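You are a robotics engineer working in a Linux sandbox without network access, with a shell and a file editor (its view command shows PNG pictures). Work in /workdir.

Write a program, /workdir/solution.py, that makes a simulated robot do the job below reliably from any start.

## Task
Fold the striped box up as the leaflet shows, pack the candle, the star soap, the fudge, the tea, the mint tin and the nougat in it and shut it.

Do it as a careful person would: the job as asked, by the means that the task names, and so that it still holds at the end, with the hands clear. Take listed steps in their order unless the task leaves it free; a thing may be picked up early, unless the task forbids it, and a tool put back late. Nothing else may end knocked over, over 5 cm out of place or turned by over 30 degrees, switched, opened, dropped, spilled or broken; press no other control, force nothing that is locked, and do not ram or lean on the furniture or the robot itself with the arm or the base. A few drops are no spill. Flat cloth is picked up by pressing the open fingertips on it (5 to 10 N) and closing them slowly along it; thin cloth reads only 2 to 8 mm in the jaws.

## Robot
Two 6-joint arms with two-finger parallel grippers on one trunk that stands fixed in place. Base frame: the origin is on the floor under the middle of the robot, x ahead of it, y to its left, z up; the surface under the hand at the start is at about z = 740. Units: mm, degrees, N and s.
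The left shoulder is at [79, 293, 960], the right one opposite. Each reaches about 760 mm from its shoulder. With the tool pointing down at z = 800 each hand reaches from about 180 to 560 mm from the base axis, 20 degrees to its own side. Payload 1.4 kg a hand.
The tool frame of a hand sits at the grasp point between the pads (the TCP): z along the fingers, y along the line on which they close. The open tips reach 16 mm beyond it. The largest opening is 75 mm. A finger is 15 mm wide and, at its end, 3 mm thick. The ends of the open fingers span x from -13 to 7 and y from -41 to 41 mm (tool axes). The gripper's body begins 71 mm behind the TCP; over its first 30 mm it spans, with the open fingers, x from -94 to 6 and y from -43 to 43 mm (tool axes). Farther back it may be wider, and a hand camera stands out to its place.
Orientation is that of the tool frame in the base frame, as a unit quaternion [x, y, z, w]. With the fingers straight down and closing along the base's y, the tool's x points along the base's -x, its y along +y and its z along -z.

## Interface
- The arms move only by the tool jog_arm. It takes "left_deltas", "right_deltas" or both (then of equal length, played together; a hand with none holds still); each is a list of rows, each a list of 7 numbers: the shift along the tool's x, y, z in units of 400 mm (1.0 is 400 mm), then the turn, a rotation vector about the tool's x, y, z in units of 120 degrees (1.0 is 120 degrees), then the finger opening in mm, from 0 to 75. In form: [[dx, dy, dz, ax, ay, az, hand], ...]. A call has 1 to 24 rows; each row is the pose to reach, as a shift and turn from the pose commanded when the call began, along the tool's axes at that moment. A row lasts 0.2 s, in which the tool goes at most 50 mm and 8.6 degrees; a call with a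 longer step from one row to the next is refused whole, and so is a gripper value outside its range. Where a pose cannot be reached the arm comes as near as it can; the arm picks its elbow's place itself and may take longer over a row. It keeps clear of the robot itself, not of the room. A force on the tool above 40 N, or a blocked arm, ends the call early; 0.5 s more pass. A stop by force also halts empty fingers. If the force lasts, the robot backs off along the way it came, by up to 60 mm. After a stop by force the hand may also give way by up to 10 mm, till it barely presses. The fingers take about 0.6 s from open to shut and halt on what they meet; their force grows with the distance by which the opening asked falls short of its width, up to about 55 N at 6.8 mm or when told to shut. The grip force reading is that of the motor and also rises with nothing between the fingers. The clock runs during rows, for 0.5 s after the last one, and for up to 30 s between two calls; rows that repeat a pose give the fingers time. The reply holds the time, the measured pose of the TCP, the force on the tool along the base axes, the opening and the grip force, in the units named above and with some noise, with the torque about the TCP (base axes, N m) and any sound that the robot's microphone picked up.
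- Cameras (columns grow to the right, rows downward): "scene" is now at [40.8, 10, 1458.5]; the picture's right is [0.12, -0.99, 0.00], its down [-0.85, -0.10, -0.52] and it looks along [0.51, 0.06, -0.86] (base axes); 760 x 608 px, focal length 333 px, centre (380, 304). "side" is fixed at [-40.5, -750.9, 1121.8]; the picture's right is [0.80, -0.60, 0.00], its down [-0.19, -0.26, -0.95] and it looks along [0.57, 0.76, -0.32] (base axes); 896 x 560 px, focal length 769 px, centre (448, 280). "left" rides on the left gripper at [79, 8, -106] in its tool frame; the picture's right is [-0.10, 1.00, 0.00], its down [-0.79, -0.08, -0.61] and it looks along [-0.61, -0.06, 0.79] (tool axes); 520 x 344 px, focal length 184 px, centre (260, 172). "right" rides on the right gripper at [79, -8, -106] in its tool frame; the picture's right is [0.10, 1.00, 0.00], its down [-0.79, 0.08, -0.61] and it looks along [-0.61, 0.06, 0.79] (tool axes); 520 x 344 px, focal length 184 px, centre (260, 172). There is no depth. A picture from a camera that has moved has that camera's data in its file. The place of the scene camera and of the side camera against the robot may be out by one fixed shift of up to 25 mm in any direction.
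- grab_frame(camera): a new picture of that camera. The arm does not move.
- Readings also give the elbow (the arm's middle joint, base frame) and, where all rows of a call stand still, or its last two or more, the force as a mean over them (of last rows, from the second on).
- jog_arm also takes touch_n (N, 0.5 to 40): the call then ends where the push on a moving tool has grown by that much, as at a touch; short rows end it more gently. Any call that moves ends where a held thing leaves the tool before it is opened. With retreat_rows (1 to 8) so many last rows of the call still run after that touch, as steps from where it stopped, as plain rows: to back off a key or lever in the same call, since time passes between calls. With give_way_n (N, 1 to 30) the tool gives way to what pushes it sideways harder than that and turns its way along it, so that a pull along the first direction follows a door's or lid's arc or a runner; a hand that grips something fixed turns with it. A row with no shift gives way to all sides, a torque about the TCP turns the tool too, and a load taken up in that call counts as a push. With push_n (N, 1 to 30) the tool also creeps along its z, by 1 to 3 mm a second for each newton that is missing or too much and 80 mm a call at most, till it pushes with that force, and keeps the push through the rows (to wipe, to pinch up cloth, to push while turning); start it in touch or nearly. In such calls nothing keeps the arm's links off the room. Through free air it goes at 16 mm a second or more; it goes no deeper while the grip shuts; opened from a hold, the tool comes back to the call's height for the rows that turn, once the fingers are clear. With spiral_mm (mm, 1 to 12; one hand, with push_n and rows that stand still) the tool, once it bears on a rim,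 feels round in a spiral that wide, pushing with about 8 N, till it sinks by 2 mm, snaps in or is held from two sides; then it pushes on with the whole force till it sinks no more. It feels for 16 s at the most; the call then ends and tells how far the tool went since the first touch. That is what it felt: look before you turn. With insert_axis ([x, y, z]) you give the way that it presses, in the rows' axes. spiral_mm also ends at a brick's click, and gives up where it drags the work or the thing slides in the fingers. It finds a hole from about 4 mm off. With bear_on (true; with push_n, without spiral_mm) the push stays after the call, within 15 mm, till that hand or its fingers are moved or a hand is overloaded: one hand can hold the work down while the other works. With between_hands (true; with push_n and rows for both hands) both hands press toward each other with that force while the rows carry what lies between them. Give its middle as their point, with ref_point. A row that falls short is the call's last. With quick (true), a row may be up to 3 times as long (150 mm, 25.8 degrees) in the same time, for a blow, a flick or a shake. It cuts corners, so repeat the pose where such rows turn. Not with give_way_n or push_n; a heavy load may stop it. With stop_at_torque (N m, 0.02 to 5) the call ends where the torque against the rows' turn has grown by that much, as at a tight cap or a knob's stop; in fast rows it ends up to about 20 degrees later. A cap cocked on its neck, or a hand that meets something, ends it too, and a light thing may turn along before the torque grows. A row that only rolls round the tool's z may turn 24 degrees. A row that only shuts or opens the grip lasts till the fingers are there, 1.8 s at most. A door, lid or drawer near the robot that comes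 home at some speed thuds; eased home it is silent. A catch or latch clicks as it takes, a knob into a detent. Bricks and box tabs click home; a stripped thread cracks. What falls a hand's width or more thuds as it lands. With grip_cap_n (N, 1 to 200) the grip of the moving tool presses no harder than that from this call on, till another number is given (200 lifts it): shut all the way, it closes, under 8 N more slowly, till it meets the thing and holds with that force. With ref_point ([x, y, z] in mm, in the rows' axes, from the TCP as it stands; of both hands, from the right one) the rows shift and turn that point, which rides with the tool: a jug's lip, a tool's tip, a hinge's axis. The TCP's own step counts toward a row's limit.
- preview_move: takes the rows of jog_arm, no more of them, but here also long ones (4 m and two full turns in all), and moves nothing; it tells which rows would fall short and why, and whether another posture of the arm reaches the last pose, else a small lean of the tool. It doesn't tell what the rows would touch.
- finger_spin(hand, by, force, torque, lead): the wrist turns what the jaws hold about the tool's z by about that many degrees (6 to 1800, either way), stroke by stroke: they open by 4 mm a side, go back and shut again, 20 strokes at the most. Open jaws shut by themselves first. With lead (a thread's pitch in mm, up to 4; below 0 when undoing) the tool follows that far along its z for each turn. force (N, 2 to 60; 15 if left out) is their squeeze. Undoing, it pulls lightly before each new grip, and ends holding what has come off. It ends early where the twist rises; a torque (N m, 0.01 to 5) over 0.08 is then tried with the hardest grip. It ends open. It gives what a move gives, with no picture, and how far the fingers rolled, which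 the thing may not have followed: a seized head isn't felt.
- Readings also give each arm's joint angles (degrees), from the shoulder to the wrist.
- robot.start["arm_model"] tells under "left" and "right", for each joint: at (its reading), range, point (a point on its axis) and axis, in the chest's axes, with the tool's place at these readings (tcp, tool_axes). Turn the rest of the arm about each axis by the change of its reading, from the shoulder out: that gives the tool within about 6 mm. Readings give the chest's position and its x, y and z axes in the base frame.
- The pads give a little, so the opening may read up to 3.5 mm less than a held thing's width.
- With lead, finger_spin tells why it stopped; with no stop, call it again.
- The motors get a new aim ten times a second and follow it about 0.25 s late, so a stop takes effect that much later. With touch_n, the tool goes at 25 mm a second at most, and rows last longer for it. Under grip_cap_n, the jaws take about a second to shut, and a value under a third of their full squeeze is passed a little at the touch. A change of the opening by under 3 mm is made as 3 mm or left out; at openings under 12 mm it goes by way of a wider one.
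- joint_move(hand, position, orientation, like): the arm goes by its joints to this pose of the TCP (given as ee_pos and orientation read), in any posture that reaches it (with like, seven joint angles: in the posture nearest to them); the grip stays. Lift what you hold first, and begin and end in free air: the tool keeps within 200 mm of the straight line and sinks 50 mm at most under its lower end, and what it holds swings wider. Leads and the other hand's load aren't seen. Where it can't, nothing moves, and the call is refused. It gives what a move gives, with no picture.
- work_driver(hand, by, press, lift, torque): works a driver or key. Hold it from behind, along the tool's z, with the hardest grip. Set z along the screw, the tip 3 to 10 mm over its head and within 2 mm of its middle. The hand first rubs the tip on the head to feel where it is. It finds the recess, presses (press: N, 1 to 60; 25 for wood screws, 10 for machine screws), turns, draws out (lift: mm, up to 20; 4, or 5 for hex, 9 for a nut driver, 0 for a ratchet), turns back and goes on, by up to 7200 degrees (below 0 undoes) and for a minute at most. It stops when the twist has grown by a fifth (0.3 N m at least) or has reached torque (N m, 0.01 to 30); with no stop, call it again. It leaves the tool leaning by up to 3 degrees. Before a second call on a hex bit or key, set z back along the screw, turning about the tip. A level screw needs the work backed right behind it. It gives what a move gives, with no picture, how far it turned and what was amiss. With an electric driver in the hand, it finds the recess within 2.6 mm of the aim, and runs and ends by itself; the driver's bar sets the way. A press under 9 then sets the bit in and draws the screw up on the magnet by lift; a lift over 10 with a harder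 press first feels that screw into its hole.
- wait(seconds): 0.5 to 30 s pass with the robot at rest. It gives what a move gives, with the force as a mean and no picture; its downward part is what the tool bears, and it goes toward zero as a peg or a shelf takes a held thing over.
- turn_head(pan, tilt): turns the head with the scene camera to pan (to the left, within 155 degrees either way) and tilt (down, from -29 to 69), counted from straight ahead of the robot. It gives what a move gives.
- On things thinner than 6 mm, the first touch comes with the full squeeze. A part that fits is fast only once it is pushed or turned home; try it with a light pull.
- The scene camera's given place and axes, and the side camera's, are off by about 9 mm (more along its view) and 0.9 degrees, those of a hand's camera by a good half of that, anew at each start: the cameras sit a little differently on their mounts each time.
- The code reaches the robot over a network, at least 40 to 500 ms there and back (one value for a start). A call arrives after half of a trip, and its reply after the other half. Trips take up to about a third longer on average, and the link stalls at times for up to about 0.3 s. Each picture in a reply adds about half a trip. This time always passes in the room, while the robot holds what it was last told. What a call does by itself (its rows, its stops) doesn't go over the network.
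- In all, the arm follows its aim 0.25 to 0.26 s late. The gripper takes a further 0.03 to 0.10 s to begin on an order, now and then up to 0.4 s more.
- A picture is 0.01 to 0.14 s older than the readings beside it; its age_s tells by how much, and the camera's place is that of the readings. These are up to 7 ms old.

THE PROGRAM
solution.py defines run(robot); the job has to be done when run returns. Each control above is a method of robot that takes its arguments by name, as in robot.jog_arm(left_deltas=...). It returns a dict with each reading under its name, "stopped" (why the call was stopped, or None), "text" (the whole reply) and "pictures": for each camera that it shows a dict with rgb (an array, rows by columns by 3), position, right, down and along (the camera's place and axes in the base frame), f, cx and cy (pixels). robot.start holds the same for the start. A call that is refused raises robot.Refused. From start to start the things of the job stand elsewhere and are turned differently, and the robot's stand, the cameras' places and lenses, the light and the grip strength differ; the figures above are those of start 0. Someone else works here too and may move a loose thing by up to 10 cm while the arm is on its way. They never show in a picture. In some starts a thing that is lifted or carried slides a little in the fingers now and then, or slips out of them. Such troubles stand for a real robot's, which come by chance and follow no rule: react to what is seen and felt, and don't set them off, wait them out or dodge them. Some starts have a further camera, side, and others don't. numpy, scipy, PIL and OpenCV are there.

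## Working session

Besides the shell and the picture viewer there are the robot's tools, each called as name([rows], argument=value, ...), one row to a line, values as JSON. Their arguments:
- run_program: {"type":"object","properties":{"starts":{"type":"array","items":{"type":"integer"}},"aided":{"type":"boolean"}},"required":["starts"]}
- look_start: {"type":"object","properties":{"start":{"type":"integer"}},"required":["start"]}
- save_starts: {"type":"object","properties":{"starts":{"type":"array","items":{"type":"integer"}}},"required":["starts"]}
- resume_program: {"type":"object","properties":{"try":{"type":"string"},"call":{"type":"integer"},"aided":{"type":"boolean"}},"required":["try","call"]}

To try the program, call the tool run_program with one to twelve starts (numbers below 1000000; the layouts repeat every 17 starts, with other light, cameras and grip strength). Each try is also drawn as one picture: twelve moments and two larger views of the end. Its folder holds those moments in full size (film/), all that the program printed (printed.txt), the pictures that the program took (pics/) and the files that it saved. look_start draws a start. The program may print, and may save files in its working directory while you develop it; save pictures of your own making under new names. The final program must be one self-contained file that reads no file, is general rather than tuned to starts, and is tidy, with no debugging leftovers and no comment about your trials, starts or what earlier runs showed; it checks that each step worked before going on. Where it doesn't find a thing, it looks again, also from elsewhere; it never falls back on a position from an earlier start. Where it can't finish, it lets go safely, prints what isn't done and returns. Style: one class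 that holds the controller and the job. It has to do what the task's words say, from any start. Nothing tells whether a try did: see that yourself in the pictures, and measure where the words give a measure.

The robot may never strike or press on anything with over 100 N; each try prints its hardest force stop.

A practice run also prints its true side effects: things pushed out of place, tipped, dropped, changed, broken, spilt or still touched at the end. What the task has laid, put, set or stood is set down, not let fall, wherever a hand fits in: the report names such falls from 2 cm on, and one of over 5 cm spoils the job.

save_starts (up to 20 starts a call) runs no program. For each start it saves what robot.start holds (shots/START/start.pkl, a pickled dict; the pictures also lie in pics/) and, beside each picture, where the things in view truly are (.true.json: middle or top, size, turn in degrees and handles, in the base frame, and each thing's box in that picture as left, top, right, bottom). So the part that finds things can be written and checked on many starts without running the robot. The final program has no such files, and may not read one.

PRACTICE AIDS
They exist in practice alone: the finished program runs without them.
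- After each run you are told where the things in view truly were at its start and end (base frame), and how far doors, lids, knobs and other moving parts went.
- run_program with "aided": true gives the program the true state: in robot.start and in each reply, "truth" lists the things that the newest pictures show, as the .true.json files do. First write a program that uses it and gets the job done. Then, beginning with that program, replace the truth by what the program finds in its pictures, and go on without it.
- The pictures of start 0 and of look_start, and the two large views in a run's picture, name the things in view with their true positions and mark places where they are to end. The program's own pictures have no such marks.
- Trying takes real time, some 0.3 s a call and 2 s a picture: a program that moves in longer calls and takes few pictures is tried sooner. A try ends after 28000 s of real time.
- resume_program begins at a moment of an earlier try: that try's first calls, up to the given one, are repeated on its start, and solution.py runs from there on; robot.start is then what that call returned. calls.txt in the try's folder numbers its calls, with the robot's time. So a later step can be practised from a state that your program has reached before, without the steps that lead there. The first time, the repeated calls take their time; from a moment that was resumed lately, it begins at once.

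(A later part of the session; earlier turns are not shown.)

```bash
cd /workdir; sed -n 1,260p dev/setup.py
```

```text
from sight import *
from itertools import product
from scipy.ndimage import distance_transform_edt
from scipy.sparse import coo_matrix
from scipy.sparse.csgraph import dijkstra
from scipy.spatial import KDTree

MAP_CORNER, MAP_SIZE, MAP_CELL = np.array([0, -800]), (900, 1500), 3
PARKED = {"left": (280, 280, 980), "right": (250, -520, 980)}
BOARD = 9.0
MIDDLE = np.array([0.0, 60.0, 0.0])
FEET = [(u, v, 0) for u in (-65, 65) for v in (-60, 60)]
SIGN = {"near": 1, "far": -1, "front": -1, "back": 1}
# Balls that outline an arm where it has to keep clear of the robot: in the frames of the hand, of each finger, of the wrist and of the forearm.
FINGER = [(4, 3, 15, 3), (0, 13, -11, 5), (2, 25, -55, 5), (-46, 24, -33, 4), (-91, 21, -55, 7)]
HULL = [[(x, side * y, z, r) for x, y, z, r in ((-11, 37, -79, 8), (-48, 39, -85, 4), (-87, 41, -75, 6), (89, 17, -127, 3)) for side in (1, -1)]
        + [(-101, 0, -85, 6), (98, 0, -120, 7), (70, 0, -125, 6), (29, 0, -122, 6), (-46, 0, -147, 28)],
        FINGER, [(x, -y, z, r) for x, y, z, r in FINGER],
        [(4, 0, -3, 29), (-73, 0, 7, 31), (-30, 0, -9, 30), (-73, 0, -22, 29), (-2, 0, -71, 48)],
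        [(21, 5, 17, 27), (-13, -8, 19, 32), (0, 5, -33, 40), (0, 13, -79, 31), (0, 18, -143, 34), (0, 6, -200, 35), (0, 0, -252, 50)]]
HULL_RADII = np.concatenate(HULL)[:, 3]
# Balls that fill a hand.
BALLS = np.array([(-5, 0, 8, 13), (-12, 0, -30, 24), (-26, 0, -72, 39), (-59, 0, -80, 49), (80, 0, -120, 26), (35, 0, -128, 12), (-48, 0, -130, 36)], float)


def towards(degrees):
    return np.array([cos(degrees), sin(degrees), 0])


def wrap(degrees):
    return (degrees + 180) % 360 - 180


def stance(camera, lean=0, way=0):
    """Fingers down with the camera at a heading, then leaned so that the fingers point towards another heading."""
    return rot(towards(way - 90), lean) @ aim(-UP, towards(camera))


def tipped(degrees):
    """Tips the box forward over the foot of its front wall."""
    return about([0, -70.25, 0], U, degrees)


def cheapest_ways(toll, start, spacing):
    """For each cell of a grid of tolls: the least cost of getting there from the start, and the cell before it on that way."""
    cells, links = np.arange(toll.size).reshape(toll.shape), []
    for step in list(product((-1, 0, 1), repeat=3))[:13]:
        a, b = (cells[tuple(slice(max(way * k, 0), n + min(way * k, 0)) for k, n in zip(step, toll.shape))].ravel() for way in (1, -1))
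        links.append((np.linalg.norm(np.multiply(step, spacing)) * (toll.flat[a] + toll.flat[b]) / 2, a, b))
    costs, a, b = map(np.concatenate, zip(*links))
    return dijkstra(coo_matrix((costs, (a, b)), (toll.size,) * 2), False, start, True)


def disc(radius):
    return cv2.getStructuringElement(cv2.MORPH_ELLIPSE, (2 * radius + 1,) * 2)


class Setup(Sight):
    def __init__(self, robot):
        super().__init__(robot)
        self.free = self.clear = np.full((1, 1), 999.0)
        self.edge = self.board = None
        self.treats = {}
        self.caution = 0

    # Free moves

    def hull(self, h, q, width=40):
        """The middles of the balls that outline an arm at these joint angles."""
        C, joints, axes = self.chain(h, q)
        link = lambda j, x, z: pose(joints[..., j, :], np.stack([x, cross(z, x), z], -1))
        neck, forearm = (link(j, axes[..., j, :], unit(joints[..., j, :] - joints[..., j - 1, :])) for j in (4, 3))
        links = C, C @ pose(V * width / 2), C @ pose(-V * width / 2), neck, forearm
        return np.concatenate([apply(T, np.array(balls)[:, :3]) for T, balls in zip(links, HULL)], -2)

    def reachable(self, h, T, margin=3, width=40):
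        """Whether a hand can take a pose, with its arm clear of the robot's base plate, shoulder and mast, and of the things on the table."""
        C, q = self.command(h, T)
        balls = self.hull(h, q, width)
        plate = np.linalg.norm(np.maximum(balls[..., ::2] - (164, 868), 0), axis=-1)
        shoulder = np.linalg.norm(balls - self.arm[h]["base"] - UP * np.minimum(balls[..., 2:] - 960, 17), axis=-1) - 65
        body = (np.minimum(plate, shoulder) - HULL_RADII).min(-1)
        mast = np.linalg.norm(apply(C, self.arm[h]["wrist"])[..., :2], axis=-1)
        parts = apply(T, BALLS[:, :3])
        room = self.room(parts - 0.5 * (parts[..., 2:] - TABLE) * U, self.clear, BALLS[:, 3])
        return (self.margin(h, q) > margin) & (body > margin + 6 + self.caution) & (mast > 180) & (room > 0)

    def gap(self, left, right, widths=(40, 40)):
        """How much room there is between the two arms with the hands at these poses."""
        a, b = (self.hull(h, self.command(h, T)[1], width) for h, T, width in zip(HANDS, (left, right), widths))
        squares = dot(a, a) + np.swapaxes(dot(b, b), -1, -2) - 2 * a @ np.swapaxes(b, -1, -2)
        return (np.sqrt(abs(squares)) - HULL_RADII[:, None] - HULL_RADII).min((-1, -2)) - 5 - self.caution

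    def gap_at(self, h, T, width=0):
        """The room between the arms if one hand goes to a pose, and opens this far."""
        hands, widths = {**self.goal, h: T}, {**self.grip, h: max(self.grip[h], width)}
        return self.gap(*map(hands.get, HANDS), [*map(widths.get, HANDS)])

    def card_cloud(self):
        return KDTree(np.zeros((1, 3)) if self.box is None else apply(self.box, self.card_points((1, 0.7, 0.4))))

    def leeway(self, h, T, card, width=0):
        """How far a hand at this pose is from the card and from the other arm."""
        radii = BALLS[:, 3] + (BALLS[:, 2] > -30) * max(self.grip[h], width) * 0.3
        return np.minimum((card.query(apply(T, BALLS[:, :3]))[0] - radii).min(-1), self.gap_at(h, T, width))

    def swing(self, h, T, grip=None, rest=1):
        """Takes a hand to a true pose by its joints, bending the way till it goes round the box and the other arm."""
        card, width = self.card_cloud(), grip or 0
        ends = [(apply(end, [0, 0, 16]), self.leeway(h, end, card, width) - 3) for end in (self.goal[h], T)]
        floor = min(TABLE + 65, ends[0][0][2] - 10, ends[1][0][2] - 10)
        chance, share = np.random.default_rng(0), np.linspace(0, 1, 31)[:, None]
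        trials = np.linspace(self.solve(h, self.goal[h]), self.solve(h, T), 31)[None]
        for spread in np.tile((4, 9, 20), 14):
            paths = self.chain(h, trials)[0]
            tips = apply(paths, [0, 0, 16])
            wanted = np.min([np.minimum(least + 0.2 * np.linalg.norm(tips - end, axis=-1), 20) for end, least in ends], 0)
            lack = np.max([wanted - self.leeway(h, paths, card, width), floor - tips[..., 2], 40 * ~self.reachable(h, paths, 1)], 0)[:, 1:-1]
            strides = abs(np.diff(trials, axis=1)).max(-1)
            best = (np.square(lack).sum(1) + 0.1 * np.square(strides).sum(1)).argmin()
            if lack[best].max() < 2:
                break
            bumps = np.sin(np.pi * share ** chance.uniform(0.45, 1, (12, 1, 1)))
            trials = trials[best] + np.r_[[0 * share], bumps, bumps[:, ::-1]] * chance.normal(0, spread, (25, 1, 6))
        if lack[best].max() > 2: self.say("tight swing", h, -lack[best].max(), ends[0][1], ends[1][1])
        stops = np.nonzero(np.diff(np.r_[0, np.cumsum(strides[best]) // 6][:-1]))[0] + 1
        self.move(h, [*paths[best, stops], T], grip, step=47, turn=8.3, rest=rest)

    def rise(self, h, height, **options):
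        lift = TABLE + height - apply(self.goal[h], [0, 0, 16])[2]
        if lift > 1:
            self.move(h, pose(UP * lift) @ self.goal[h], **options)

    def park(self, h):
        if np.linalg.norm(self.goal[h][:3, 3] - PARKED[h]) > 60:
            self.rise(h, 85)
            self.swing(h, pose(PARKED[h], DOWN), rest=0)

    def go(self, h, path, **options):
        """A move in the frame of the box."""
        return self.move(h, [self.box @ T for T in ([path] if isinstance(path, np.ndarray) else path)], **options)

    def here(self, h):
        return inv(self.box) @ self.goal[h]

    def tip(self, h):
        return apply(self.hand(h), [0, 0, 16])

    def approach(self, h, T, height=85, grip=None):
        """Brings a hand high over a pose that is given in the frame of the box."""
        self.rise(h, height)
        self.swing(h, self.box @ pose(UP * max(height - apply(T, [0, 0, 16])[2], 0)) @ T, grip=grip)

    def press(self, h, T, force, **options):
        """Sets the fingertips down with a force, correcting the height by how far the hand really sinks."""
        self.move(h, T, step=15)
        for _ in range(9):
            self.move(h, T, force=-UP * force, rest=1, **options)
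            gap = max(self.tip(h)[2] - apply(T, [0, 0, 16])[2] + 0.15 * force, (self.force(h)[2] - force - 7) / 2.3)
            if abs(gap) < 1.2:
                break
            T = pose(UP * gap) @ T
        return T

    def hold_down(self, h, T, force, height=85):
        self.approach(h, T, height, grip=0)
        return self.press(h, self.box @ T, force)

    def let_up(self, h, height=85):
        self.move(h, [self.hand(h), pose(UP * 8) @ self.hand(h)], force=[self.load[h] * UP, 0 * UP])
        self.rise(h, height)

    def withdraw(self, h, height=85):
        """After a stop: draws the hand back along its fingers while it opens, and takes it up."""
        self.move(h, self.goal[h] @ pose([0, 0, -30]), grip=[min(self.grip[h] + 20, 75)], step=6, grip_cap_n=200)
        self.rise(h, height)

    def back_off(self, h):
        """Takes a hand a little way up, to where it has most room."""
        shifts = 45 * unit([(x, y, 1) for x, y in product((0, -1, 1, -3, 3), repeat=2)])
        ends = pose(shifts) @ self.goal[h]
        self.move(h, ends[(np.minimum(self.gap_at(h, ends), 30) + 20 * self.reachable(h, ends, 0, self.grip[h]) + 0.2 * shifts[:, 2]).argmax()])

    def grasp(self, name, spot, fingers, camera, angles=(), tilt=0):
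        """The pose that pinches a panel with the fingertips at a spot; spot and directions are those of the flat blank."""
        T = frames({**self.angles, **dict(angles)})[name]
        return T @ place([*spot, 0], rot("z", tilt) @ aim(fingers, camera), (-3.5, 0, 16))

    def pinch(self, h, T, height=85, opening=40, force=25, look=False):
        """Brings the open fingers down along themselves over a panel, and shuts them on it."""
        before = T @ pose([0, 0, -30])
        self.approach(h, before, height, grip=opening)
        if look:
            self.locate(h, loose=7)
        self.go(h, [before, T], step=15, rest=1)
        self.go(h, T, grip=0, rest=4, grip_cap_n=force)
        self.rep("pinched", h)
        if not 0.4 < self.state[h + "_width"] < 9:
            raise Trouble(f"the {h} hand didn't get the card")

    def release(self, h, height=85, opening=20):
        self.move(h, self.goal[h], grip=opening, rest=2, grip_cap_n=200)
        self.move(h, self.goal[h] @ pose([0, 0, -30]), step=15)
        self.rise(h, height, rest=1)

    # Finding the box

    def survey(self):
        """With both arms out of the way, finds the flat blank and charts the table."""
        for h in HANDS:
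            self.park(h)
        for pan, tilt in (-10, 60), (-25, 55), (10, 55):
            if abs(np.subtract(self.state["head pan, tilt"], (pan, tilt))).max() > 2:
                self.call("turn_head", pan=pan, tilt=tilt)
            view = self.look("scene")
            fit = self.find_blank(view)
            if fit:
                self.box = level(self.camera(view) @ inv(fit["C"]))
                self.stands.append(self.box)
                self.note_sighting(view, fit)
                self.chart(view)
                return view
        raise Trouble("the flat box wasn't found")

    def holds_front(self):
        _, v, z = apply(self.here("left"), [0, 0, 16])
        return 3 < self.state["left_width"] < 12 and abs(v + 67) < 25 and z < 50

    def locate(self, h, free=None, loose=12, states=()):
        """Updates the box's place, and the free angles, from a picture; states are further guesses at the angles."""
        view = self.look(h)
        C = inv(self.box) @ self.camera(view)
        pivot = apply(inv(self.box), self.tip(h)) * [1, 1, 0] if h in HANDS else np.zeros(3)
        flat = self.box[2, 2] > 0.99
        spread = (loose, loose, 1, 0.3, 0.3, loose / 4) if flat else (loose,) * 3 + (loose / 3,) * 3
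        asked, free = free or {}, {name: 3 for name, angle in self.angles.items() if abs(angle) > 4} | (free or {})
        states = states or [{name: self.angles[name] + way * doubt} for name, doubt in asked.items() if doubt > 7 for way in (-1, 1)]
        guesses = [self.angles] + [self.angles | state for state in states]
        fits = [self.fit(view, C, angles, spread, free, pivot, (22, 14, 9, 6, 4, 3, 3)) for angles in guesses]
        for enough, radius, turn in (0.85, 48, 9), (0.72, 128, 30):
            if flat and not self.holds_front() and max(fit["share"] * (fit["count"] > 24) for fit in fits) < enough:
                farther = [self.fit(view, self.search(view, C, angles, radius, turn), angles, spread, free, pivot) for angles in guesses]
                fits += [fit for fit in farther if fit["share"] > (0.78 if h in HANDS else 0.6)]
        fit = max(fits, key=lambda fit: fit["count"] * fit["share"] ** 2)
        moved = C @ inv(fit["C"])
        self.say("  see", h, f"{fit['share']:.2f}", fit["count"], apply(moved, pivot) - pivot, f"{heading(moved[:3, 0]):.1f}",
                 *(f"{self.short(k)} {self.angles[k]:.0f}>{fit['angles'][k]:.0f}~{fit['sigma'][k]:.0f}({self.tang().get(k, 999):.0f})" for k in asked))
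        if fit["share"] < 0.6 or fit["count"] < 25:
            return None
        self.box = level(self.box @ moved) if flat else self.box @ moved
        self.angles = {name: fit["angles"][name] if fit["sigma"].get(name, 0) < 5 or fit["guess"][name] != angle else angle for name, angle in self.angles.items()}
        return fit

    def calibrate(self, posts):
        """Looks at the flat blank from several hand poses; the arms' readings are some degrees off until then."""
        for _ in range(3):
            kept, tips, errors = len(self.sightings), len(self.tips), self.errors
            for h, (x, y, z, *turn) in posts:
                T = place([x, y, TABLE + z], stance(*turn))
                if self.reachable(h, T):
```

```bash
cd /workdir; sed -n 260,500p dev/setup.py
```

```text
                if self.reachable(h, T):
                    self.sight_from(h, T)
            before = self.box
            self.survey()
            self.say("calibrated", len(self.sightings) - kept - 1, "of", len(posts), (inv(before) @ self.box)[:2, 3], self.errors[:6], self.errors[12:18])
            if steps(before, self.box, 12, 3) == 1:
                return
            del self.sightings[kept:-1], self.tips[tips:]
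            self.adopt(errors)
            self.adjust()
        raise Trouble("the flat box doesn't lie still")

    def sight_from(self, h, T):
        self.park(HANDS[h == "left"])
        self.swing(h, T, grip=75, rest=2)
        view = self.look(h)
        known = any(seen["camera"] == h for seen, *_ in self.sightings)
        C = self.search(view, inv(self.box) @ self.camera(view), {}, 48 if known else 96, 6 if known else 12)
        fit = self.fit(view, C, {}, (30, 30, 20, 5, 5, 5), reaches=(20, 14, 9, 6, 4, 3, 3))
        if fit["share"] > 0.8 and fit["count"] > 50:
            self.note_fingertips(view)
            self.note_sighting(view, fit)
            self.adjust()

    def find_box(self, states=()):
        """With both arms out of the way, finds the box again, and the angles that it may have near one of these states."""
        for h in HANDS:
            self.park(h)
        names = [name for state in states for name in state]
        fit = self.locate("scene", dict.fromkeys(names, 15), 15, states)
        if fit and not names:
            return
        card = self.card_cloud()
        views = [place([u, v, z], stance(camera, lean, 90)) for z, lean in ((130, 0), (140, 25), (190, 0)) for camera in (0, 60, -60)
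                 for u, v in ((30, 0), (90, 60), (-30, 60), (30, -90))]
        if T := self.way("right", [[T] for T in views if self.leeway("right", self.box @ T, card, 75) > 35]):
            self.approach("right", T[0], grip=75)
            fit = self.locate("right", {name: 2 + 1.5 * fit["sigma"][name] if fit else 15 for name in names}, 12, () if fit else states) or fit
        if not fit:
            raise Trouble("the box wasn't found")

    # Room on the table

    def chart(self, view):
        """Maps the table's front edge, the distance from all that stands on it (free) and from all but the board (clear)."""
        chroma, lit = (self.from_above(view, image, MAP_CORNER, MAP_SIZE, scale=MAP_CELL) for image in (view["chroma"], self.beside_arms(view)))
        table = ((np.linalg.norm(chroma, axis=2) < 0.06) & (lit > 0.5)).astype(np.uint8)
        table = cv2.morphologyEx(table, cv2.MORPH_OPEN, disc(1))
        card, board = np.zeros_like(table), np.zeros_like(table)
        for *_, outline in PANELS.values():
            cv2.fillPoly(card, [self.cells(apply(self.box, np.c_[outline, np.zeros(len(outline))]))[:, ::-1]], 1)
        span = slice(*self.cells([(0, -500), (0, 150)])[:, 1])
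        self.edge = MAP_CORNER[0] + MAP_CELL * np.percentile(table[:, span].argmax(0)[table[:, span].any(0)], 35)
        taken = ((table == 0) & (cv2.dilate(card, disc(4)) == 0) & (lit > 0.5)).astype(np.uint8)
        wood = (chroma[..., 0] - chroma[..., 1] > 0.2) & (lit > 0.5)
        for mask in taken, wood:
            mask[:self.cells([(self.edge + 12, 0)])[0, 0]] = 0
        self.board = self.find_board(wood)
        cv2.fillPoly(board, [self.cells(self.board)[:, ::-1]], 1)
        taken = cv2.morphologyEx(cv2.morphologyEx(taken, cv2.MORPH_OPEN, disc(2)), cv2.MORPH_CLOSE, disc(4)) & (1 - cv2.dilate(board, disc(9)))
        self.free, self.clear = (MAP_CELL * np.float32(distance_transform_edt(1 - mask) - distance_transform_edt(mask)) for mask in (taken | board, taken))

    def beside_arms(self, view):
        """Where a picture is lit and shows neither arm."""
        C, lit = self.camera(view), view["lit"].copy()
        for h in HANDS:
            joints = self.chain(h, view["joints"][h])[1]
            for point in np.linspace(joints[:-1], joints[1:], 12).reshape(-1, 3):
                cv2.circle(lit, project(view, C, point).astype(int), int(75 * view["f"] / max((point - C[:3, 3]) @ C[:3, 2], 100)), 0, -1)
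        return lit

    @staticmethod
    def find_board(wood):
        """The corners of the board that the treats lie on."""
        wood = cv2.morphologyEx(cv2.morphologyEx(wood.astype(np.uint8), cv2.MORPH_OPEN, disc(1)), cv2.MORPH_CLOSE, disc(3))
        boxes = [cv2.minAreaRect(outline) for outline in cv2.findContours(wood, cv2.RETR_EXTERNAL, cv2.CHAIN_APPROX_SIMPLE)[0]]
        if not boxes:
            raise Trouble("the board wasn't found")
        best = min(boxes, key=lambda box: np.linalg.norm(np.sort(box[1]) * MAP_CELL - (145, 245)))
        return MAP_CORNER + MAP_CELL * cv2.boxPoints(best)[:, ::-1]

    @staticmethod
    def cells(points):
        return np.round((np.asarray(points)[..., :2] - MAP_CORNER) / MAP_CELL).astype(np.int32)

    def room(self, points, chart, radii=0):
        """How far the nearest of the points, or of balls round them, is from what a chart shows."""
        cells = np.clip(self.cells(points), 0, np.array(chart.shape) - 1)
        return (chart[cells[..., 0], cells[..., 1]] - radii).min(-1)

    def card_points(self, shares=(1,)):
        """Points of the box as it is folded now: along the panels' rims, and at these shares of the way there from their middles."""
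        names, points = RIM[0][::3], RIM[1][::3]
        return np.concatenate([apply(T, share * points[names == name] + (1 - share) * np.r_[np.mean(PANELS[name][3], 0), 0])
                               for name, T in frames(self.angles).items() for share in shares if name in names])

    def box_room(self, stands):
        """How far the box is from other things at these stands, which are all tipped alike; its high parts pass over the board."""
        points = self.card_points()
        low = apply(stands[0], points)[:, 2] < TABLE + 38
        return np.concatenate([np.minimum(self.room(moved[:, low], self.free), self.room(moved, self.clear))
                               for part in np.array_split(stands, len(stands) // 2000 + 1) for moved in [apply(part, points)]])

    # Moving the box

    def choose(self, stands, h, paths, beside=None, margin=2):
        """For each stand of the box, the first of these ways that a hand can go, beside the other at a pose; or -1."""
        choice = np.full(len(stands), -1)
        for i, path in enumerate(paths):
            heights = [apply(T, [0, 0, 16])[2] for T in (path[0], path[-1])]
            above = [pose(UP * (85 - z)) @ T if z < 70 else T @ pose([0, 0, -40]) for T, z in zip((path[0], path[-1]), heights)]
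            good = np.nonzero(choice < 0)[0]
            for T in path[::-3] + path[:1] + above:
                good = good[self.reachable(h, stands[good] @ T, margin)]
                if beside is not None:
                    good = good[self.gap(*(stands[good] @ (T if hand == h else beside) for hand in HANDS)) > margin - 2]
            choice[good] = i
        return choice

    def way(self, h, paths, beside=None):
        """The first of these ways, given in the frame of the box, that the hand can go now; or None."""
        choice, = self.choose(self.box[None], h, paths, beside)
        return None if choice < 0 else paths[choice]

    def ways_here(self, needs, pads):
        """One way for each need, if the box stands well for them all; else None."""
        if apply(self.box, pads)[:, 0].min() > self.edge and self.box_room(self.box[None])[0] > 1:
            found = [self.way(*need) for need in needs]
            return None if any(path is None for path in found) else found

    def route(self, needs, pads, hold, turn=180, tilt=0, wish=None):
        """Stands that take the box, with a hand's hold on it and clear of other things, to a good place for the needs."""
        middle, yaws = apply(self.box, MIDDLE), heading(self.box[:3, 0]) + np.arange(-turn, turn + 1, 10)
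        counts = [np.arange(min(low - at, 0) // 10 - 1, max(high - at, 0) // 10 + 2) for at, low, high in zip(middle, (250, -420), (550, -30))]
        spots = np.stack(np.meshgrid(middle[0] + 10 * counts[0], middle[1] + 10 * counts[1], TABLE, indexing="ij"), -1)
        grid = pose(spots, np.array([rot("z", yaw) for yaw in yaws])) @ pose(-MIDDLE) @ tipped(tilt)
        shape, stands = grid.shape[:3], grid.reshape(-1, 4, 4)
        start = np.ravel_multi_index((*(int(-count[0]) for count in counts), turn // 10), shape)
        room, places = self.box_room(stands), apply(stands, MIDDLE)
        held = room > min(room[start], 0) - 10
        held[held] = self.choose(stands[held], *hold) >= 0
        toll = 1 + 2 * np.maximum(10 - room, 0) + 60 * ~held + np.maximum(self.edge + 30 - places[:, 0], 0)
        cost, before = cheapest_ways(toll.reshape(shape), start, (10, 10, 20))
        good = held & (room > 4) & (apply(stands, pads)[..., 0].min(1) > self.edge + 3)
        for need in needs:
            good[good] = self.choose(stands[good], *need, margin=3) >= 0
        if not good.any():
            raise Trouble("there is no place for the box where the hands can work on it")
        slack = distance_transform_edt(good.reshape(shape), (10, 10, 15)).ravel()
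        cost += 14 * np.maximum(25 - slack, 0) + abs(wrap(atan(stands[:, 1, 0], stands[:, 0, 0]) - 180))
        if wish:
            cost += 3 * np.linalg.norm(places[:, :2] - wish, axis=1)
        cost[start] += 100
        cells = [np.where(good, cost, np.inf).argmin()]
        while cells[0] != start:
            cells.insert(0, before[cells[0]])
        self.say("route", middle[:2], yaws[turn // 10], places[cells[-1], :2], heading(stands[cells[-1], :3, 0]), "n", good.sum(), "slack", slack[cells[-1]], "toll", toll[cells].max(), len(cells))
        return stands[cells]

    def side_holds(self, end, angle):
        return [[self.grasp(end + " side", (SIGN[end] * 126, 0), -SIGN[end] * U, camera * V, {end + " side": angle})] for camera in (1, -1)]

    def bring(self, needs, pads=(), wish=None):
        """Sees to it that the box stands where the hands can go their ways, and returns one way for each need.

        A need is a hand with ways to choose from; pads are points of the box that have to be over the table."""
        pads = np.array([*FEET, *pads])
        handles = [end for end in ("near", "far") if self.angles[end + " side"] > 50]
        for count in range(7):
            if (count or not wish or np.linalg.norm(apply(self.box, MIDDLE)[:2] - wish) < 30) and (found := self.ways_here(needs, pads)):
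                return found
            if handles:
                holds = [hold for lead in (0, 12, 24) for end in handles for hold in self.side_holds(end, self.angles[end + " side"] + lead)]
                self.carry(holds, self.route(needs, pads, ("right", holds)))
            else:
                reach = heading(self.box[:3, 3] - self.arm["right"]["base"]) - heading(self.box[:3, 0])
                holds = [[place([*spot, CARD], stance(reach + camera, lean, reach))] for lean in (0, 15, 28, 40)
                         for spot in ((0, 50), (50, 50), (-50, 50), (0, 150), (0, -40)) for camera in (180, 90, 270)
                         if apply(self.box, [*spot, 0])[0] > self.edge + 30]
                self.slide(holds, self.route(needs, pads, ("right", holds), 0, 0, wish), min(18 + 4 * count, 26))
        raise Trouble("the box couldn't be brought to its place")

    def longest_hold(self, holds, stands):
        """The hold of the right hand that takes the box farthest along these stands, and the stands that it does for."""
        counts = [np.r_[self.choose(stands, "right", [hold], margin=0), -1].argmin() for hold in holds]
        if max(counts) < min(len(stands), 2):
            raise Trouble("the box is out of reach")
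        return holds[np.argmax(counts)][0], stands[:max(counts)]

    def slide(self, holds, stands, most):
        """Slides the flat blank with a fingertip; harder, up to a force, where the board lies on its edge."""
        T, stands = self.longest_hold(holds, stands)
        outline = self.board.astype(np.float32)
        under = max(cv2.pointPolygonTest(outline, tuple(point[:2]), True) for point in apply(self.box, self.card_points())) > -6
        force = most if under else 9
        self.park("left")
        if under:
            self.pin_board()
        T = inv(self.box) @ self.hold_down("right", T, force, 60)
        for i in range(1, len(stands), 3):
            pull = force * (0.4 * unit(stands[i, :3, 3] - stands[i - 1, :3, 3]) - UP)
            self.move("right", stands[i:i + 3] @ T, force=[pull] * len(stands[i:i + 3]), rest=1)
            self.rep("sliding")
            T = pose(UP * np.clip((self.force("right")[2] - force) / 4, -1, 3)) @ T
        self.let_up("right", 60)
        if under:
            self.let_up("left")
        self.survey()

    def pin_board(self):
        """Holds the board down between two treats, at the end that is farthest from the blank under its edge."""
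        self.park("right")
        known, middle = self.note_treats("scene"), self.board.mean(0)
        end = max((self.board + np.roll(self.board, 1, 0)) / 2, key=lambda end: np.linalg.norm(end - middle) + 0.1 * np.linalg.norm(end - self.box[:2, 3]))
        along = heading(end - middle)
        spot = np.r_[end, TABLE + BOARD] - 24 * towards(along)
        outward = heading(spot - self.arm["left"]["base"])
        T = self.way("left", [[inv(self.box) @ place(spot, stance(along + turn, lean, outward), (-3.5, 0, 16))] for lean in (0, 10, 20, 30) for turn in (0, 180)])
        if not T:
            raise Trouble("the board can't be held")
        self.approach("left", T[0], 70, grip=0)
        shifts = [find.foot - known[name].foot for name, find in self.note_treats("left").items() if name in known]
        self.say("pin", spot, shifts)
        self.press("left", pose(np.median(shifts or [0 * UP], 0) * [1, 1, 0]) @ self.box @ T[0], 10)
        self.rep("pinned", "left")

    def carry(self, holds, stands):
        """Pinches an upright side and takes the box as far along the stands as that one hold allows."""
        T, stands = self.longest_hold(holds, stands)
        self.park("left")
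        self.pinch("right", T, opening=50)
        self.move("right", stands @ T, rest=2)
        self.box = stands[-1]
        self.release("right", 100)
        self.locate("right", loose=10)
```

```bash
cd /workdir; cat dev/fold.py
```

```text
from setup import *


BITE = 12
# How the front wall may stand: flat, raised, rolled and sprung back, or shut.
FRONT_STATES = [dict(front=front, top=top, inner=inner) for front, top, inner in ((0, 0, 42), (32, 3, 42), (52, 30, 76), (90, 90, 90))]


def rest_angle(folded):
    """A crease keeps about this much of the angle that it was folded to."""
    return 0.65 * max(folded - 13, 0)


class Fold(Setup):
    def follow(self, h, path, grips=None, pushes=None, limit=12):
        """Goes along poses in the box's frame, pushing harder wherever the soft arm has been held back."""
        extra = np.zeros(3)
        for i, T in enumerate(path):
            push = self.box[:3, :3] @ pushes[i] if pushes else 0
            self.go(h, T, grip=grips and grips[i:i + 1], force=push + extra, step=7)
            _, points, axes = self.chain(h, self.solve(h, self.goal[h]))
            goal = apply(self.goal[h], [0, 0, 16])
            levers = np.cross(axes, goal - points)
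            give = levers.T @ (levers / STIFFNESS[:, None]) / 1000
            extra = extra + 0.6 * np.linalg.solve(give + 0.5 * np.eye(3), goal - self.tip(h))
            extra *= limit / max(np.linalg.norm(extra), limit)

    def stroke(self, h, crease, out, length, R, start, most=None, roll=42):
        """One fingertip stands on the card while the other finger takes a panel's edge up.

        A low panel is pried up by rolling the hand; a steeper one is then pushed over, to the angle given."""
        axis = np.cross(out, UP)
        inset = min(67 - length * cos(start), 60)
        foot = crease - out * inset + UP * CARD
        hand = lambda lean, width: about(foot, axis, lean) @ place(foot + out * width / 2, R)
        span = lambda lean, angle: inset * cos(lean) + length * cos(angle - lean) if angle - lean < 90 else inset * sin(angle) / sin(angle - lean)
        stuck = lambda lean: lean + np.degrees(np.arcsin(min(sin(start) + inset / length * sin(lean), max(sin(70), sin(start)))))
        width, flat, force = span(0, start), start < 6, 24 if start < 40 else 14
        down = about(foot + out * width / 2, axis, -2 * flat) @ hand(0, width) @ pose([0, 0, 0.7 * flat])
        ready = down if flat else hand(0, 73)
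        self.go(h, [pose(UP * 70) @ ready, pose(UP * (length * sin(start) + 12)) @ ready], grip=75, grip_cap_n=200)
        lift = inv(self.box) @ self.press(h, self.box @ ready, 0.7 * force) @ inv(ready)
        if flat:
            self.go(h, lift @ down, force=-UP * 7, grip=width, rest=3, grip_cap_n=20)
        self.go(h, lift @ down, force=-UP * force, grip=width - (BITE if start < 40 else 2), rest=4 if start < 40 else 1, grip_cap_n=5 if start < 40 else 8)
        turns = [(lean, stuck(lean)) for lean in np.arange(3, (18 if most else roll) + 1, 3)]
        bite = [BITE * (start < 40)] * len(turns)
        if most:
            upright = turns[-1][0], max(turns[-1][1], 92)
            turns += [*np.linspace(turns[-1], upright, 6)[1:], *np.linspace(upright, (roll, most), 9)[1:]]
            bite += [0] * 13
        widths = [span(*step) for step in turns]
        path, grips = [hand(lean, w) for (lean, _), w in zip(turns, widths)], list(np.subtract(widths, bite))
        count = len(turns) - 8 * bool(most)
        pushes = [self.box[:3, :3] @ (out * sin(0.45 * lean) - UP * cos(0.45 * lean)) * np.interp(lean, (12, 42), (force, 0.75 * force)) for lean, _ in turns]
        for i in range(0, count, 4):
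            part = slice(i, min(i + 4, count))
            self.go(h, [lift @ T for T in path[part]], force=pushes[part], grip=grips[part], rest=1 if most or part.stop < count else 8)
            lift = pose(UP * np.clip((self.force(h)[2] + self.load[h][2] + 2) / 3.5, -2.5, 2.5)) @ lift
        path = [lift @ T for T in path]
        if most:
            self.go(h, path[count:], force=[-UP * 14] * 8, grip=widths[count:], rest=1, grip_cap_n=20)
        self.rep(f"stroke {start:.0f} {most}", h)
        self.go(h, path[-2::-2] + [lift @ hand(0, 73)], force=-UP * 4, grip=[min(w + 8, 75) for w in widths[-2::-2]] + [75], grip_cap_n=200)
        self.go(h, [lift @ pose(UP * 5) @ hand(0, 73), pose(UP * 70) @ hand(0, 73)], force=[0 * UP] * 2)

    @staticmethod
    def stroke_ways(crease, out, cameras):
        """The outermost poses of the strokes on a panel, for each way of turning the hand."""
        return [[about(crease - out * inset, np.cross(out, UP), roll) @ place(crease + out * (reach - inset), aim(-UP, camera))
                 for inset, reach, roll in ((15, 36, 0), (15, 25, 42), (60, 10, 42), (60, 10, 42), (60, 36, 0))] for camera in cameras]

    def pry(self, name, crease, out, length, cameras, wanted, most, roll, later=()):
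        """Strokes a panel up from the table till it stays at the wanted angle; the last stroke takes it to the angle most."""
        for count in range(10):
            before = self.box
            way, *_ = self.bring([("right", self.stroke_ways(crease, out, cameras)), *later], [crease + out * (length * cos(self.angles[name]) + 8)])
            lookout = place(crease + UP * 85, way[0][:3, :3])
            if not count or before is not self.box:
                self.approach("right", lookout, grip=75)
                self.locate("right", {name: 8})
            start = self.angles[name]
            if start > wanted:
                return
            last = start > 27
            try:
                self.stroke("right", crease, out, length, way[0][:3, :3], start, *((most, roll) if last else ()))
            except Trouble:
                self.withdraw("right")
            self.go("right", lookout, grip=75, force=0 * UP, rest=1)
            self.angles[name] = max(rest_angle(most - 10), start) if last else start + 12
            self.locate("right", {name: 15})
            if self.angles[name] > wanted:
                return
        raise Trouble(f"the {name} didn't come up")

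    def raise_side(self, end):
        self.park("left")
        self.pry(end + " side", U * SIGN[end] * 91, U * SIGN[end], 52, (V, -V), 54, 130, 42, [("right", self.side_holds(end, 72))])

    def push_ways(self, end):
        """A fingertip's ways from outside a raised side, round its crease, till it lies well over the base."""
        out, start = SIGN[end] * U, self.angles[end + " side"]
        spots = [(52 * cos(start) + 14, 30)] + [(38 * cos(angle), 38 * sin(angle)) for angle in (70, 90, 110, 130, 143, 151)]
        turns = [(0, lean, (7, 0, 16)) for lean in (0, 10, 20)] if end == "far" else [
            (camera, lean, (0, -3 * sin(camera), 16)) for lean in (22, 12, 4) for camera in (90, 270)]
        return [[place(out * (91 + u) + UP * (z + CARD), stance(camera, lean * share, 180), tip) for (u, z), share in zip(spots, (1, 1, 1, 0.7, 0.4, 0.4, 0.4))]
                for camera, lean, tip in turns]

    def set_sides(self):
        """While the left hand holds the blank down, the right one folds each side over far enough that it stays upright."""
        holds = [[place([0, v, CARD], stance(0, lean, 90))] for v, lean in ((-105, 35), (-140, 40))]
        for _ in range(3):
            ends = [end for end in ("near", "far") if self.angles[end + " side"] < 81]
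            if not ends:
                return
            hold, *paths = self.bring([("left", holds)] + [("right", self.push_ways(end), holds[0][0]) for end in ends])
            self.approach("right", paths[0][0], grip=0)
            self.hold_down("left", hold[0], 18)
            for end, path in zip(ends, paths):
                self.approach("right", path[0], grip=0)
                self.locate("right", {end + " side": 5}, 6)
                self.go("right", path[0], step=20)
                self.follow("right", path[1:] + path[-1:] * 2, pushes=[-UP * push for push in (0, 0, 0, 2, 3, 4, 4, 4)])
                self.go("right", path[-1], force=self.load["right"], rest=8)
                self.rep("pushed over")
                self.go("right", path[-2:1:-1], force=[0 * UP] * 4, step=12)
                self.angles.update({end + " side": 86, end + " front ear": -10, end + " back ear": -10})
                self.approach("right", place(U * SIGN[end] * 30, stance(heading(path[0][:3, 0]))), grip=75)
                self.locate("right", {end + " side": 8, end + " front ear": 6, end + " back ear": 6}, 6)
            self.let_up("left")
        raise Trouble("the sides don't stay up")

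    def twist_panel(self, name, path, most, height=75, look=False):
        """Pinches a panel's end, turns it round its crease and lets it set."""
        start, rest = self.angles[name], rest_angle(most)
        self.pinch("right", path[0], height, look=look)
        self.angles[name] = (start + rest) / 2
        self.go("right", path[1:], rest=10)
        self.rep("twisted " + name)
        if self.state["right_width"] < 0.4:
            raise Trouble(f"the {name} slipped from the fingers")
        back = min(int((len(path) - 1) * (most - rest) / (most - start)), len(path) - 1)
        self.go("right", path[::-1][1:back + 1])
        self.angles[name] = rest
        self.release("right", height + 15)

    def ear_ways(self, end, row, most):
        name, s = f"{end} {row} ear", SIGN[end]
        spot = s * (126 if row == "front" else 129), SIGN[row] * 106
        return [[self.grasp(name, spot, -s * U, -s * SIGN[row] * V, {name: turn, end + " side": side}) for turn in np.linspace(self.angles[name] + lead, most, 20)]
                for side in (89, 99, 80) for lead in (0, 10, 20)]

    def fold_front_ear(self, end):
        """The left hand holds the box by the inner wall meanwhile."""
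        name = end + " front ear"
        holds = [[self.grasp("inner", (-68, -160), V, U, dict(inner=42), tilt)] for tilt in (0, 8)]
        hold, path = self.bring([("left", holds), ("right", self.ear_ways(end, "front", 153), holds[0][0])])
        aside = place([SIGN[end] * 50, 90, 0], stance(0))
        self.approach("right", aside, 95)
        self.pinch("left", hold[0], force=14)
        self.twist_panel(name, path, 153)
        self.approach("right", aside, 95)
        self.release("left")
        self.locate("right", {}, 8)

    def bend_inner_wall(self):
        """Takes the inner wall off the table, so that it can be pinched."""
        self.park("left")
        self.pry("inner", np.array([40, -126.4, 0]), -V, 50.4, (U,), 40, 105, 24)

    def roll_course(self):
        """For the left hand, as it pushes the front wall up to the ears, takes the inner wall over them and straddles both:
        where its inner fingertip goes, how the hand leans, how far it is open and how it pushes."""
        polar = lambda radius, angle: radius * np.array([cos(angle), sin(angle)])
        stages = [(34, 50, 22, 0), (44, 55, 22, 0), (54, 60, 22, 20), (65, 63, 20, 40), (74, 65, 16, 46), (80, 68, 12, 46), (80, 80, 8, 46),
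                  (80, 92, 4, 46), (80, 104, 0, 42), (80, 116, 0, 36), (81, 128, 0, 31), (83, 140, 0, 25), (86, 152, 0, 19), (89, 164, 0, 14)]
        course = [(polar(55, front) + polar(27, front + bend), lean, width,
                   np.array([0, sin(front + bend) * (bend < 100), cos(front + bend)]) * np.interp(front + bend, (90, 160), (0, 3.5)))
                  for front, bend, lean, width in stages]
        if self.angles["top"] + self.angles["inner"] < 80:
            return [((74, 52), 22, 0, 0 * UP)] + course
        return [((8, 82), 45, 70, 0 * UP), ((-15, 80), 45, 70, V), ((-37, 79), 45, 70, 2 * V), ((-26, 58), 30, 46, 2 * V - UP)] + course[-5:]

    def roll_way(self):
        return [place([52, -69.5 - out, up], rot("y", 22) @ stance(0, lean, 90), (0, -width / 2 - 1.5, 16)) for (out, up), lean, width, _ in self.roll_course()]

    @staticmethod
    def base_holds():
        return [[place([u, 15, CARD], stance(0, 32, 270))] for u in (40, 0)]

    def hold_base(self, T):
        self.park("left")
        self.approach("right", T, grip=75)
        self.locate("right", {}, 8)
        self.hold_down("right", T, 22)

    def raise_front_wall(self):
        """The left hand lifts the front wall by the inner one, while the right hand holds the base down."""
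        if self.angles["front"] > 20:
            return
        lifts = [[self.grasp("inner", (0, -160), V, U, dict(front=front, top=0, inner=55 - 0.45 * front), tilt) for front in np.linspace(0, 68, 13)] for tilt in (0, 12, 22)]
        hold, lift = self.bring([("right", self.base_holds()), ("left", lifts, self.base_holds()[0][0])])
        self.hold_base(hold[0])
        self.pinch("left", lift[0], force=14)
        self.go("left", lift[1:], step=8, rest=10)
        self.rep("lifted", "left")
        self.angles.update(front=34, top=5, inner=45)
        if self.state["left_width"] < 0.4:
            raise Trouble("the inner wall slipped from the fingers")
        self.go("left", lift[-2:6:-1], step=8)
        self.release("left", 110)
        self.let_up("right")

    def roll_inner_wall(self):
        """The left hand rolls the inner wall over the ears, while the right one holds the base down."""
        self.raise_front_wall()
        roll, (*_, widths, pushes) = self.roll_way(), zip(*self.roll_course())
        _, hold, _ = self.bring([("left", [roll], self.base_holds()[0][0]), ("right", self.base_holds()), ("right", self.lock_ways(), roll[-1])])
        self.hold_base(hold[0])
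        self.approach("left", roll[0], 130, grip=widths[0])
        self.go("left", roll[0], step=20)
        self.angles.update(front=52, top=30, inner=76)
        self.follow("left", roll[1:], list(widths[1:]), pushes[1:])
        self.move("left", self.hand("left"), grip=0, rest=5, grip_cap_n=10)
        self.rep("squeezed", "left")
        if not 3 < self.state["left_width"] < 12:
            raise Trouble("the inner wall didn't come over the ears")
        self.angles.update(FRONT_STATES[-1])
        self.let_up("right", 80)

    def close_front(self):
        if self.clicks < 2:
            if self.angles["front"] < 80:
                self.roll_inner_wall()
            self.lock_front()
        self.park("right")
        if self.holds_front():
            self.release("left", 90, 50)
        self.angles.update(FRONT_STATES[-1] | dict.fromkeys(("near side", "far side", "near front ear", "far front ear"), 90))
        self.find_box([dict.fromkeys(("near back ear", "far back ear"), -5)])

    @staticmethod
    def lock_ways(v=-67):
        return [[place([-60, v + 2, 52], stance(*turn), (-2.5, 0, 16))] for turn in ((80, 20, 300), (60, 15, 270), (60, 30, 270))]

    def lock_front(self):
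        """The left hand squeezes both walls together while the right one presses on their top, till both tabs have clicked."""
        self.hold_front()
        for shift in (0, 0), (14, 3), (20, -3):
            ways = [[pose([*shift, 0]) @ T] for T, in self.lock_ways(apply(inv(self.box), self.tip("left"))[1])]
            T, = self.way("right", ways, self.here("left")) or self.tow(*ways)
            self.approach("right", T, 80, grip=0)
            self.go("right", pose(UP * 10) @ T, rest=1)
            self.go("right", [T, T], force=[-UP * 8, -UP * 20], rest=2)
            for force, opening in (26, 10), (31, 14):
                self.go("right", T, force=-UP * min(force, self.load["right"] @ -UP + 35 - self.force("right")[2]), rest=1)
                self.rep("pressing")
                self.move("left", self.goal["left"], grip=opening, rest=2, grip_cap_n=200)
                self.rep("opened", "left")
                for squeeze in 7, 40:
                    self.move("left", self.goal["left"], grip=0, rest=5, grip_cap_n=squeeze)
                    self.rep(f"lock {self.clicks}", "left")
                if self.clicks >= 2:
                    break
            self.let_up("right", 80)
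            if self.clicks >= 2:
                return
        raise Trouble("the front wall didn't lock")

    def first_side(self):
        """The side that lies away from the robot is the easier one to begin with."""
        return "near" if self.box[:3, 0] @ [2, 1, 0] > 0 else "far"

    def prepare_work(self):
        for h in HANDS:
            self.sync(h)
        self.survey()
        self.calibrate([("right", post) for post in ((330, -380, 170, 270), (300, -260, 150, 180), (340, -140, 130, 100))]
                       + [("left", post) for post in ((320, 60, 170, 90, 10, 270), (300, 0, 140, 170, 20, 300), (400, -40, 130, 60, 25, 315))])
        out = U * SIGN[self.first_side()]
        self.bring([("right", self.stroke_ways(out * 91, out, (V, -V))), ("right", self.side_holds(self.first_side(), 72))], [out * 151], (385, -255))
        self.calibrate([("left", post) for post in ((330, -110, 80, 40, 38, 305), (420, -60, 80, 215, 38, 315), (400, 90, 170, 100), (330, -90, 90, 125, 18, 305))]
                       + [("right", post) for post in ((380, -120, 80, 180, 30, 90), (280, -150, 70, 95, 25, 180), (420, -220, 70, 270, 35, 0),
                                                       (360, -380, 80, 180, 25, 270), (290, -300, 70, 270, 20, 180), (430, -260, 60, 100))])
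```

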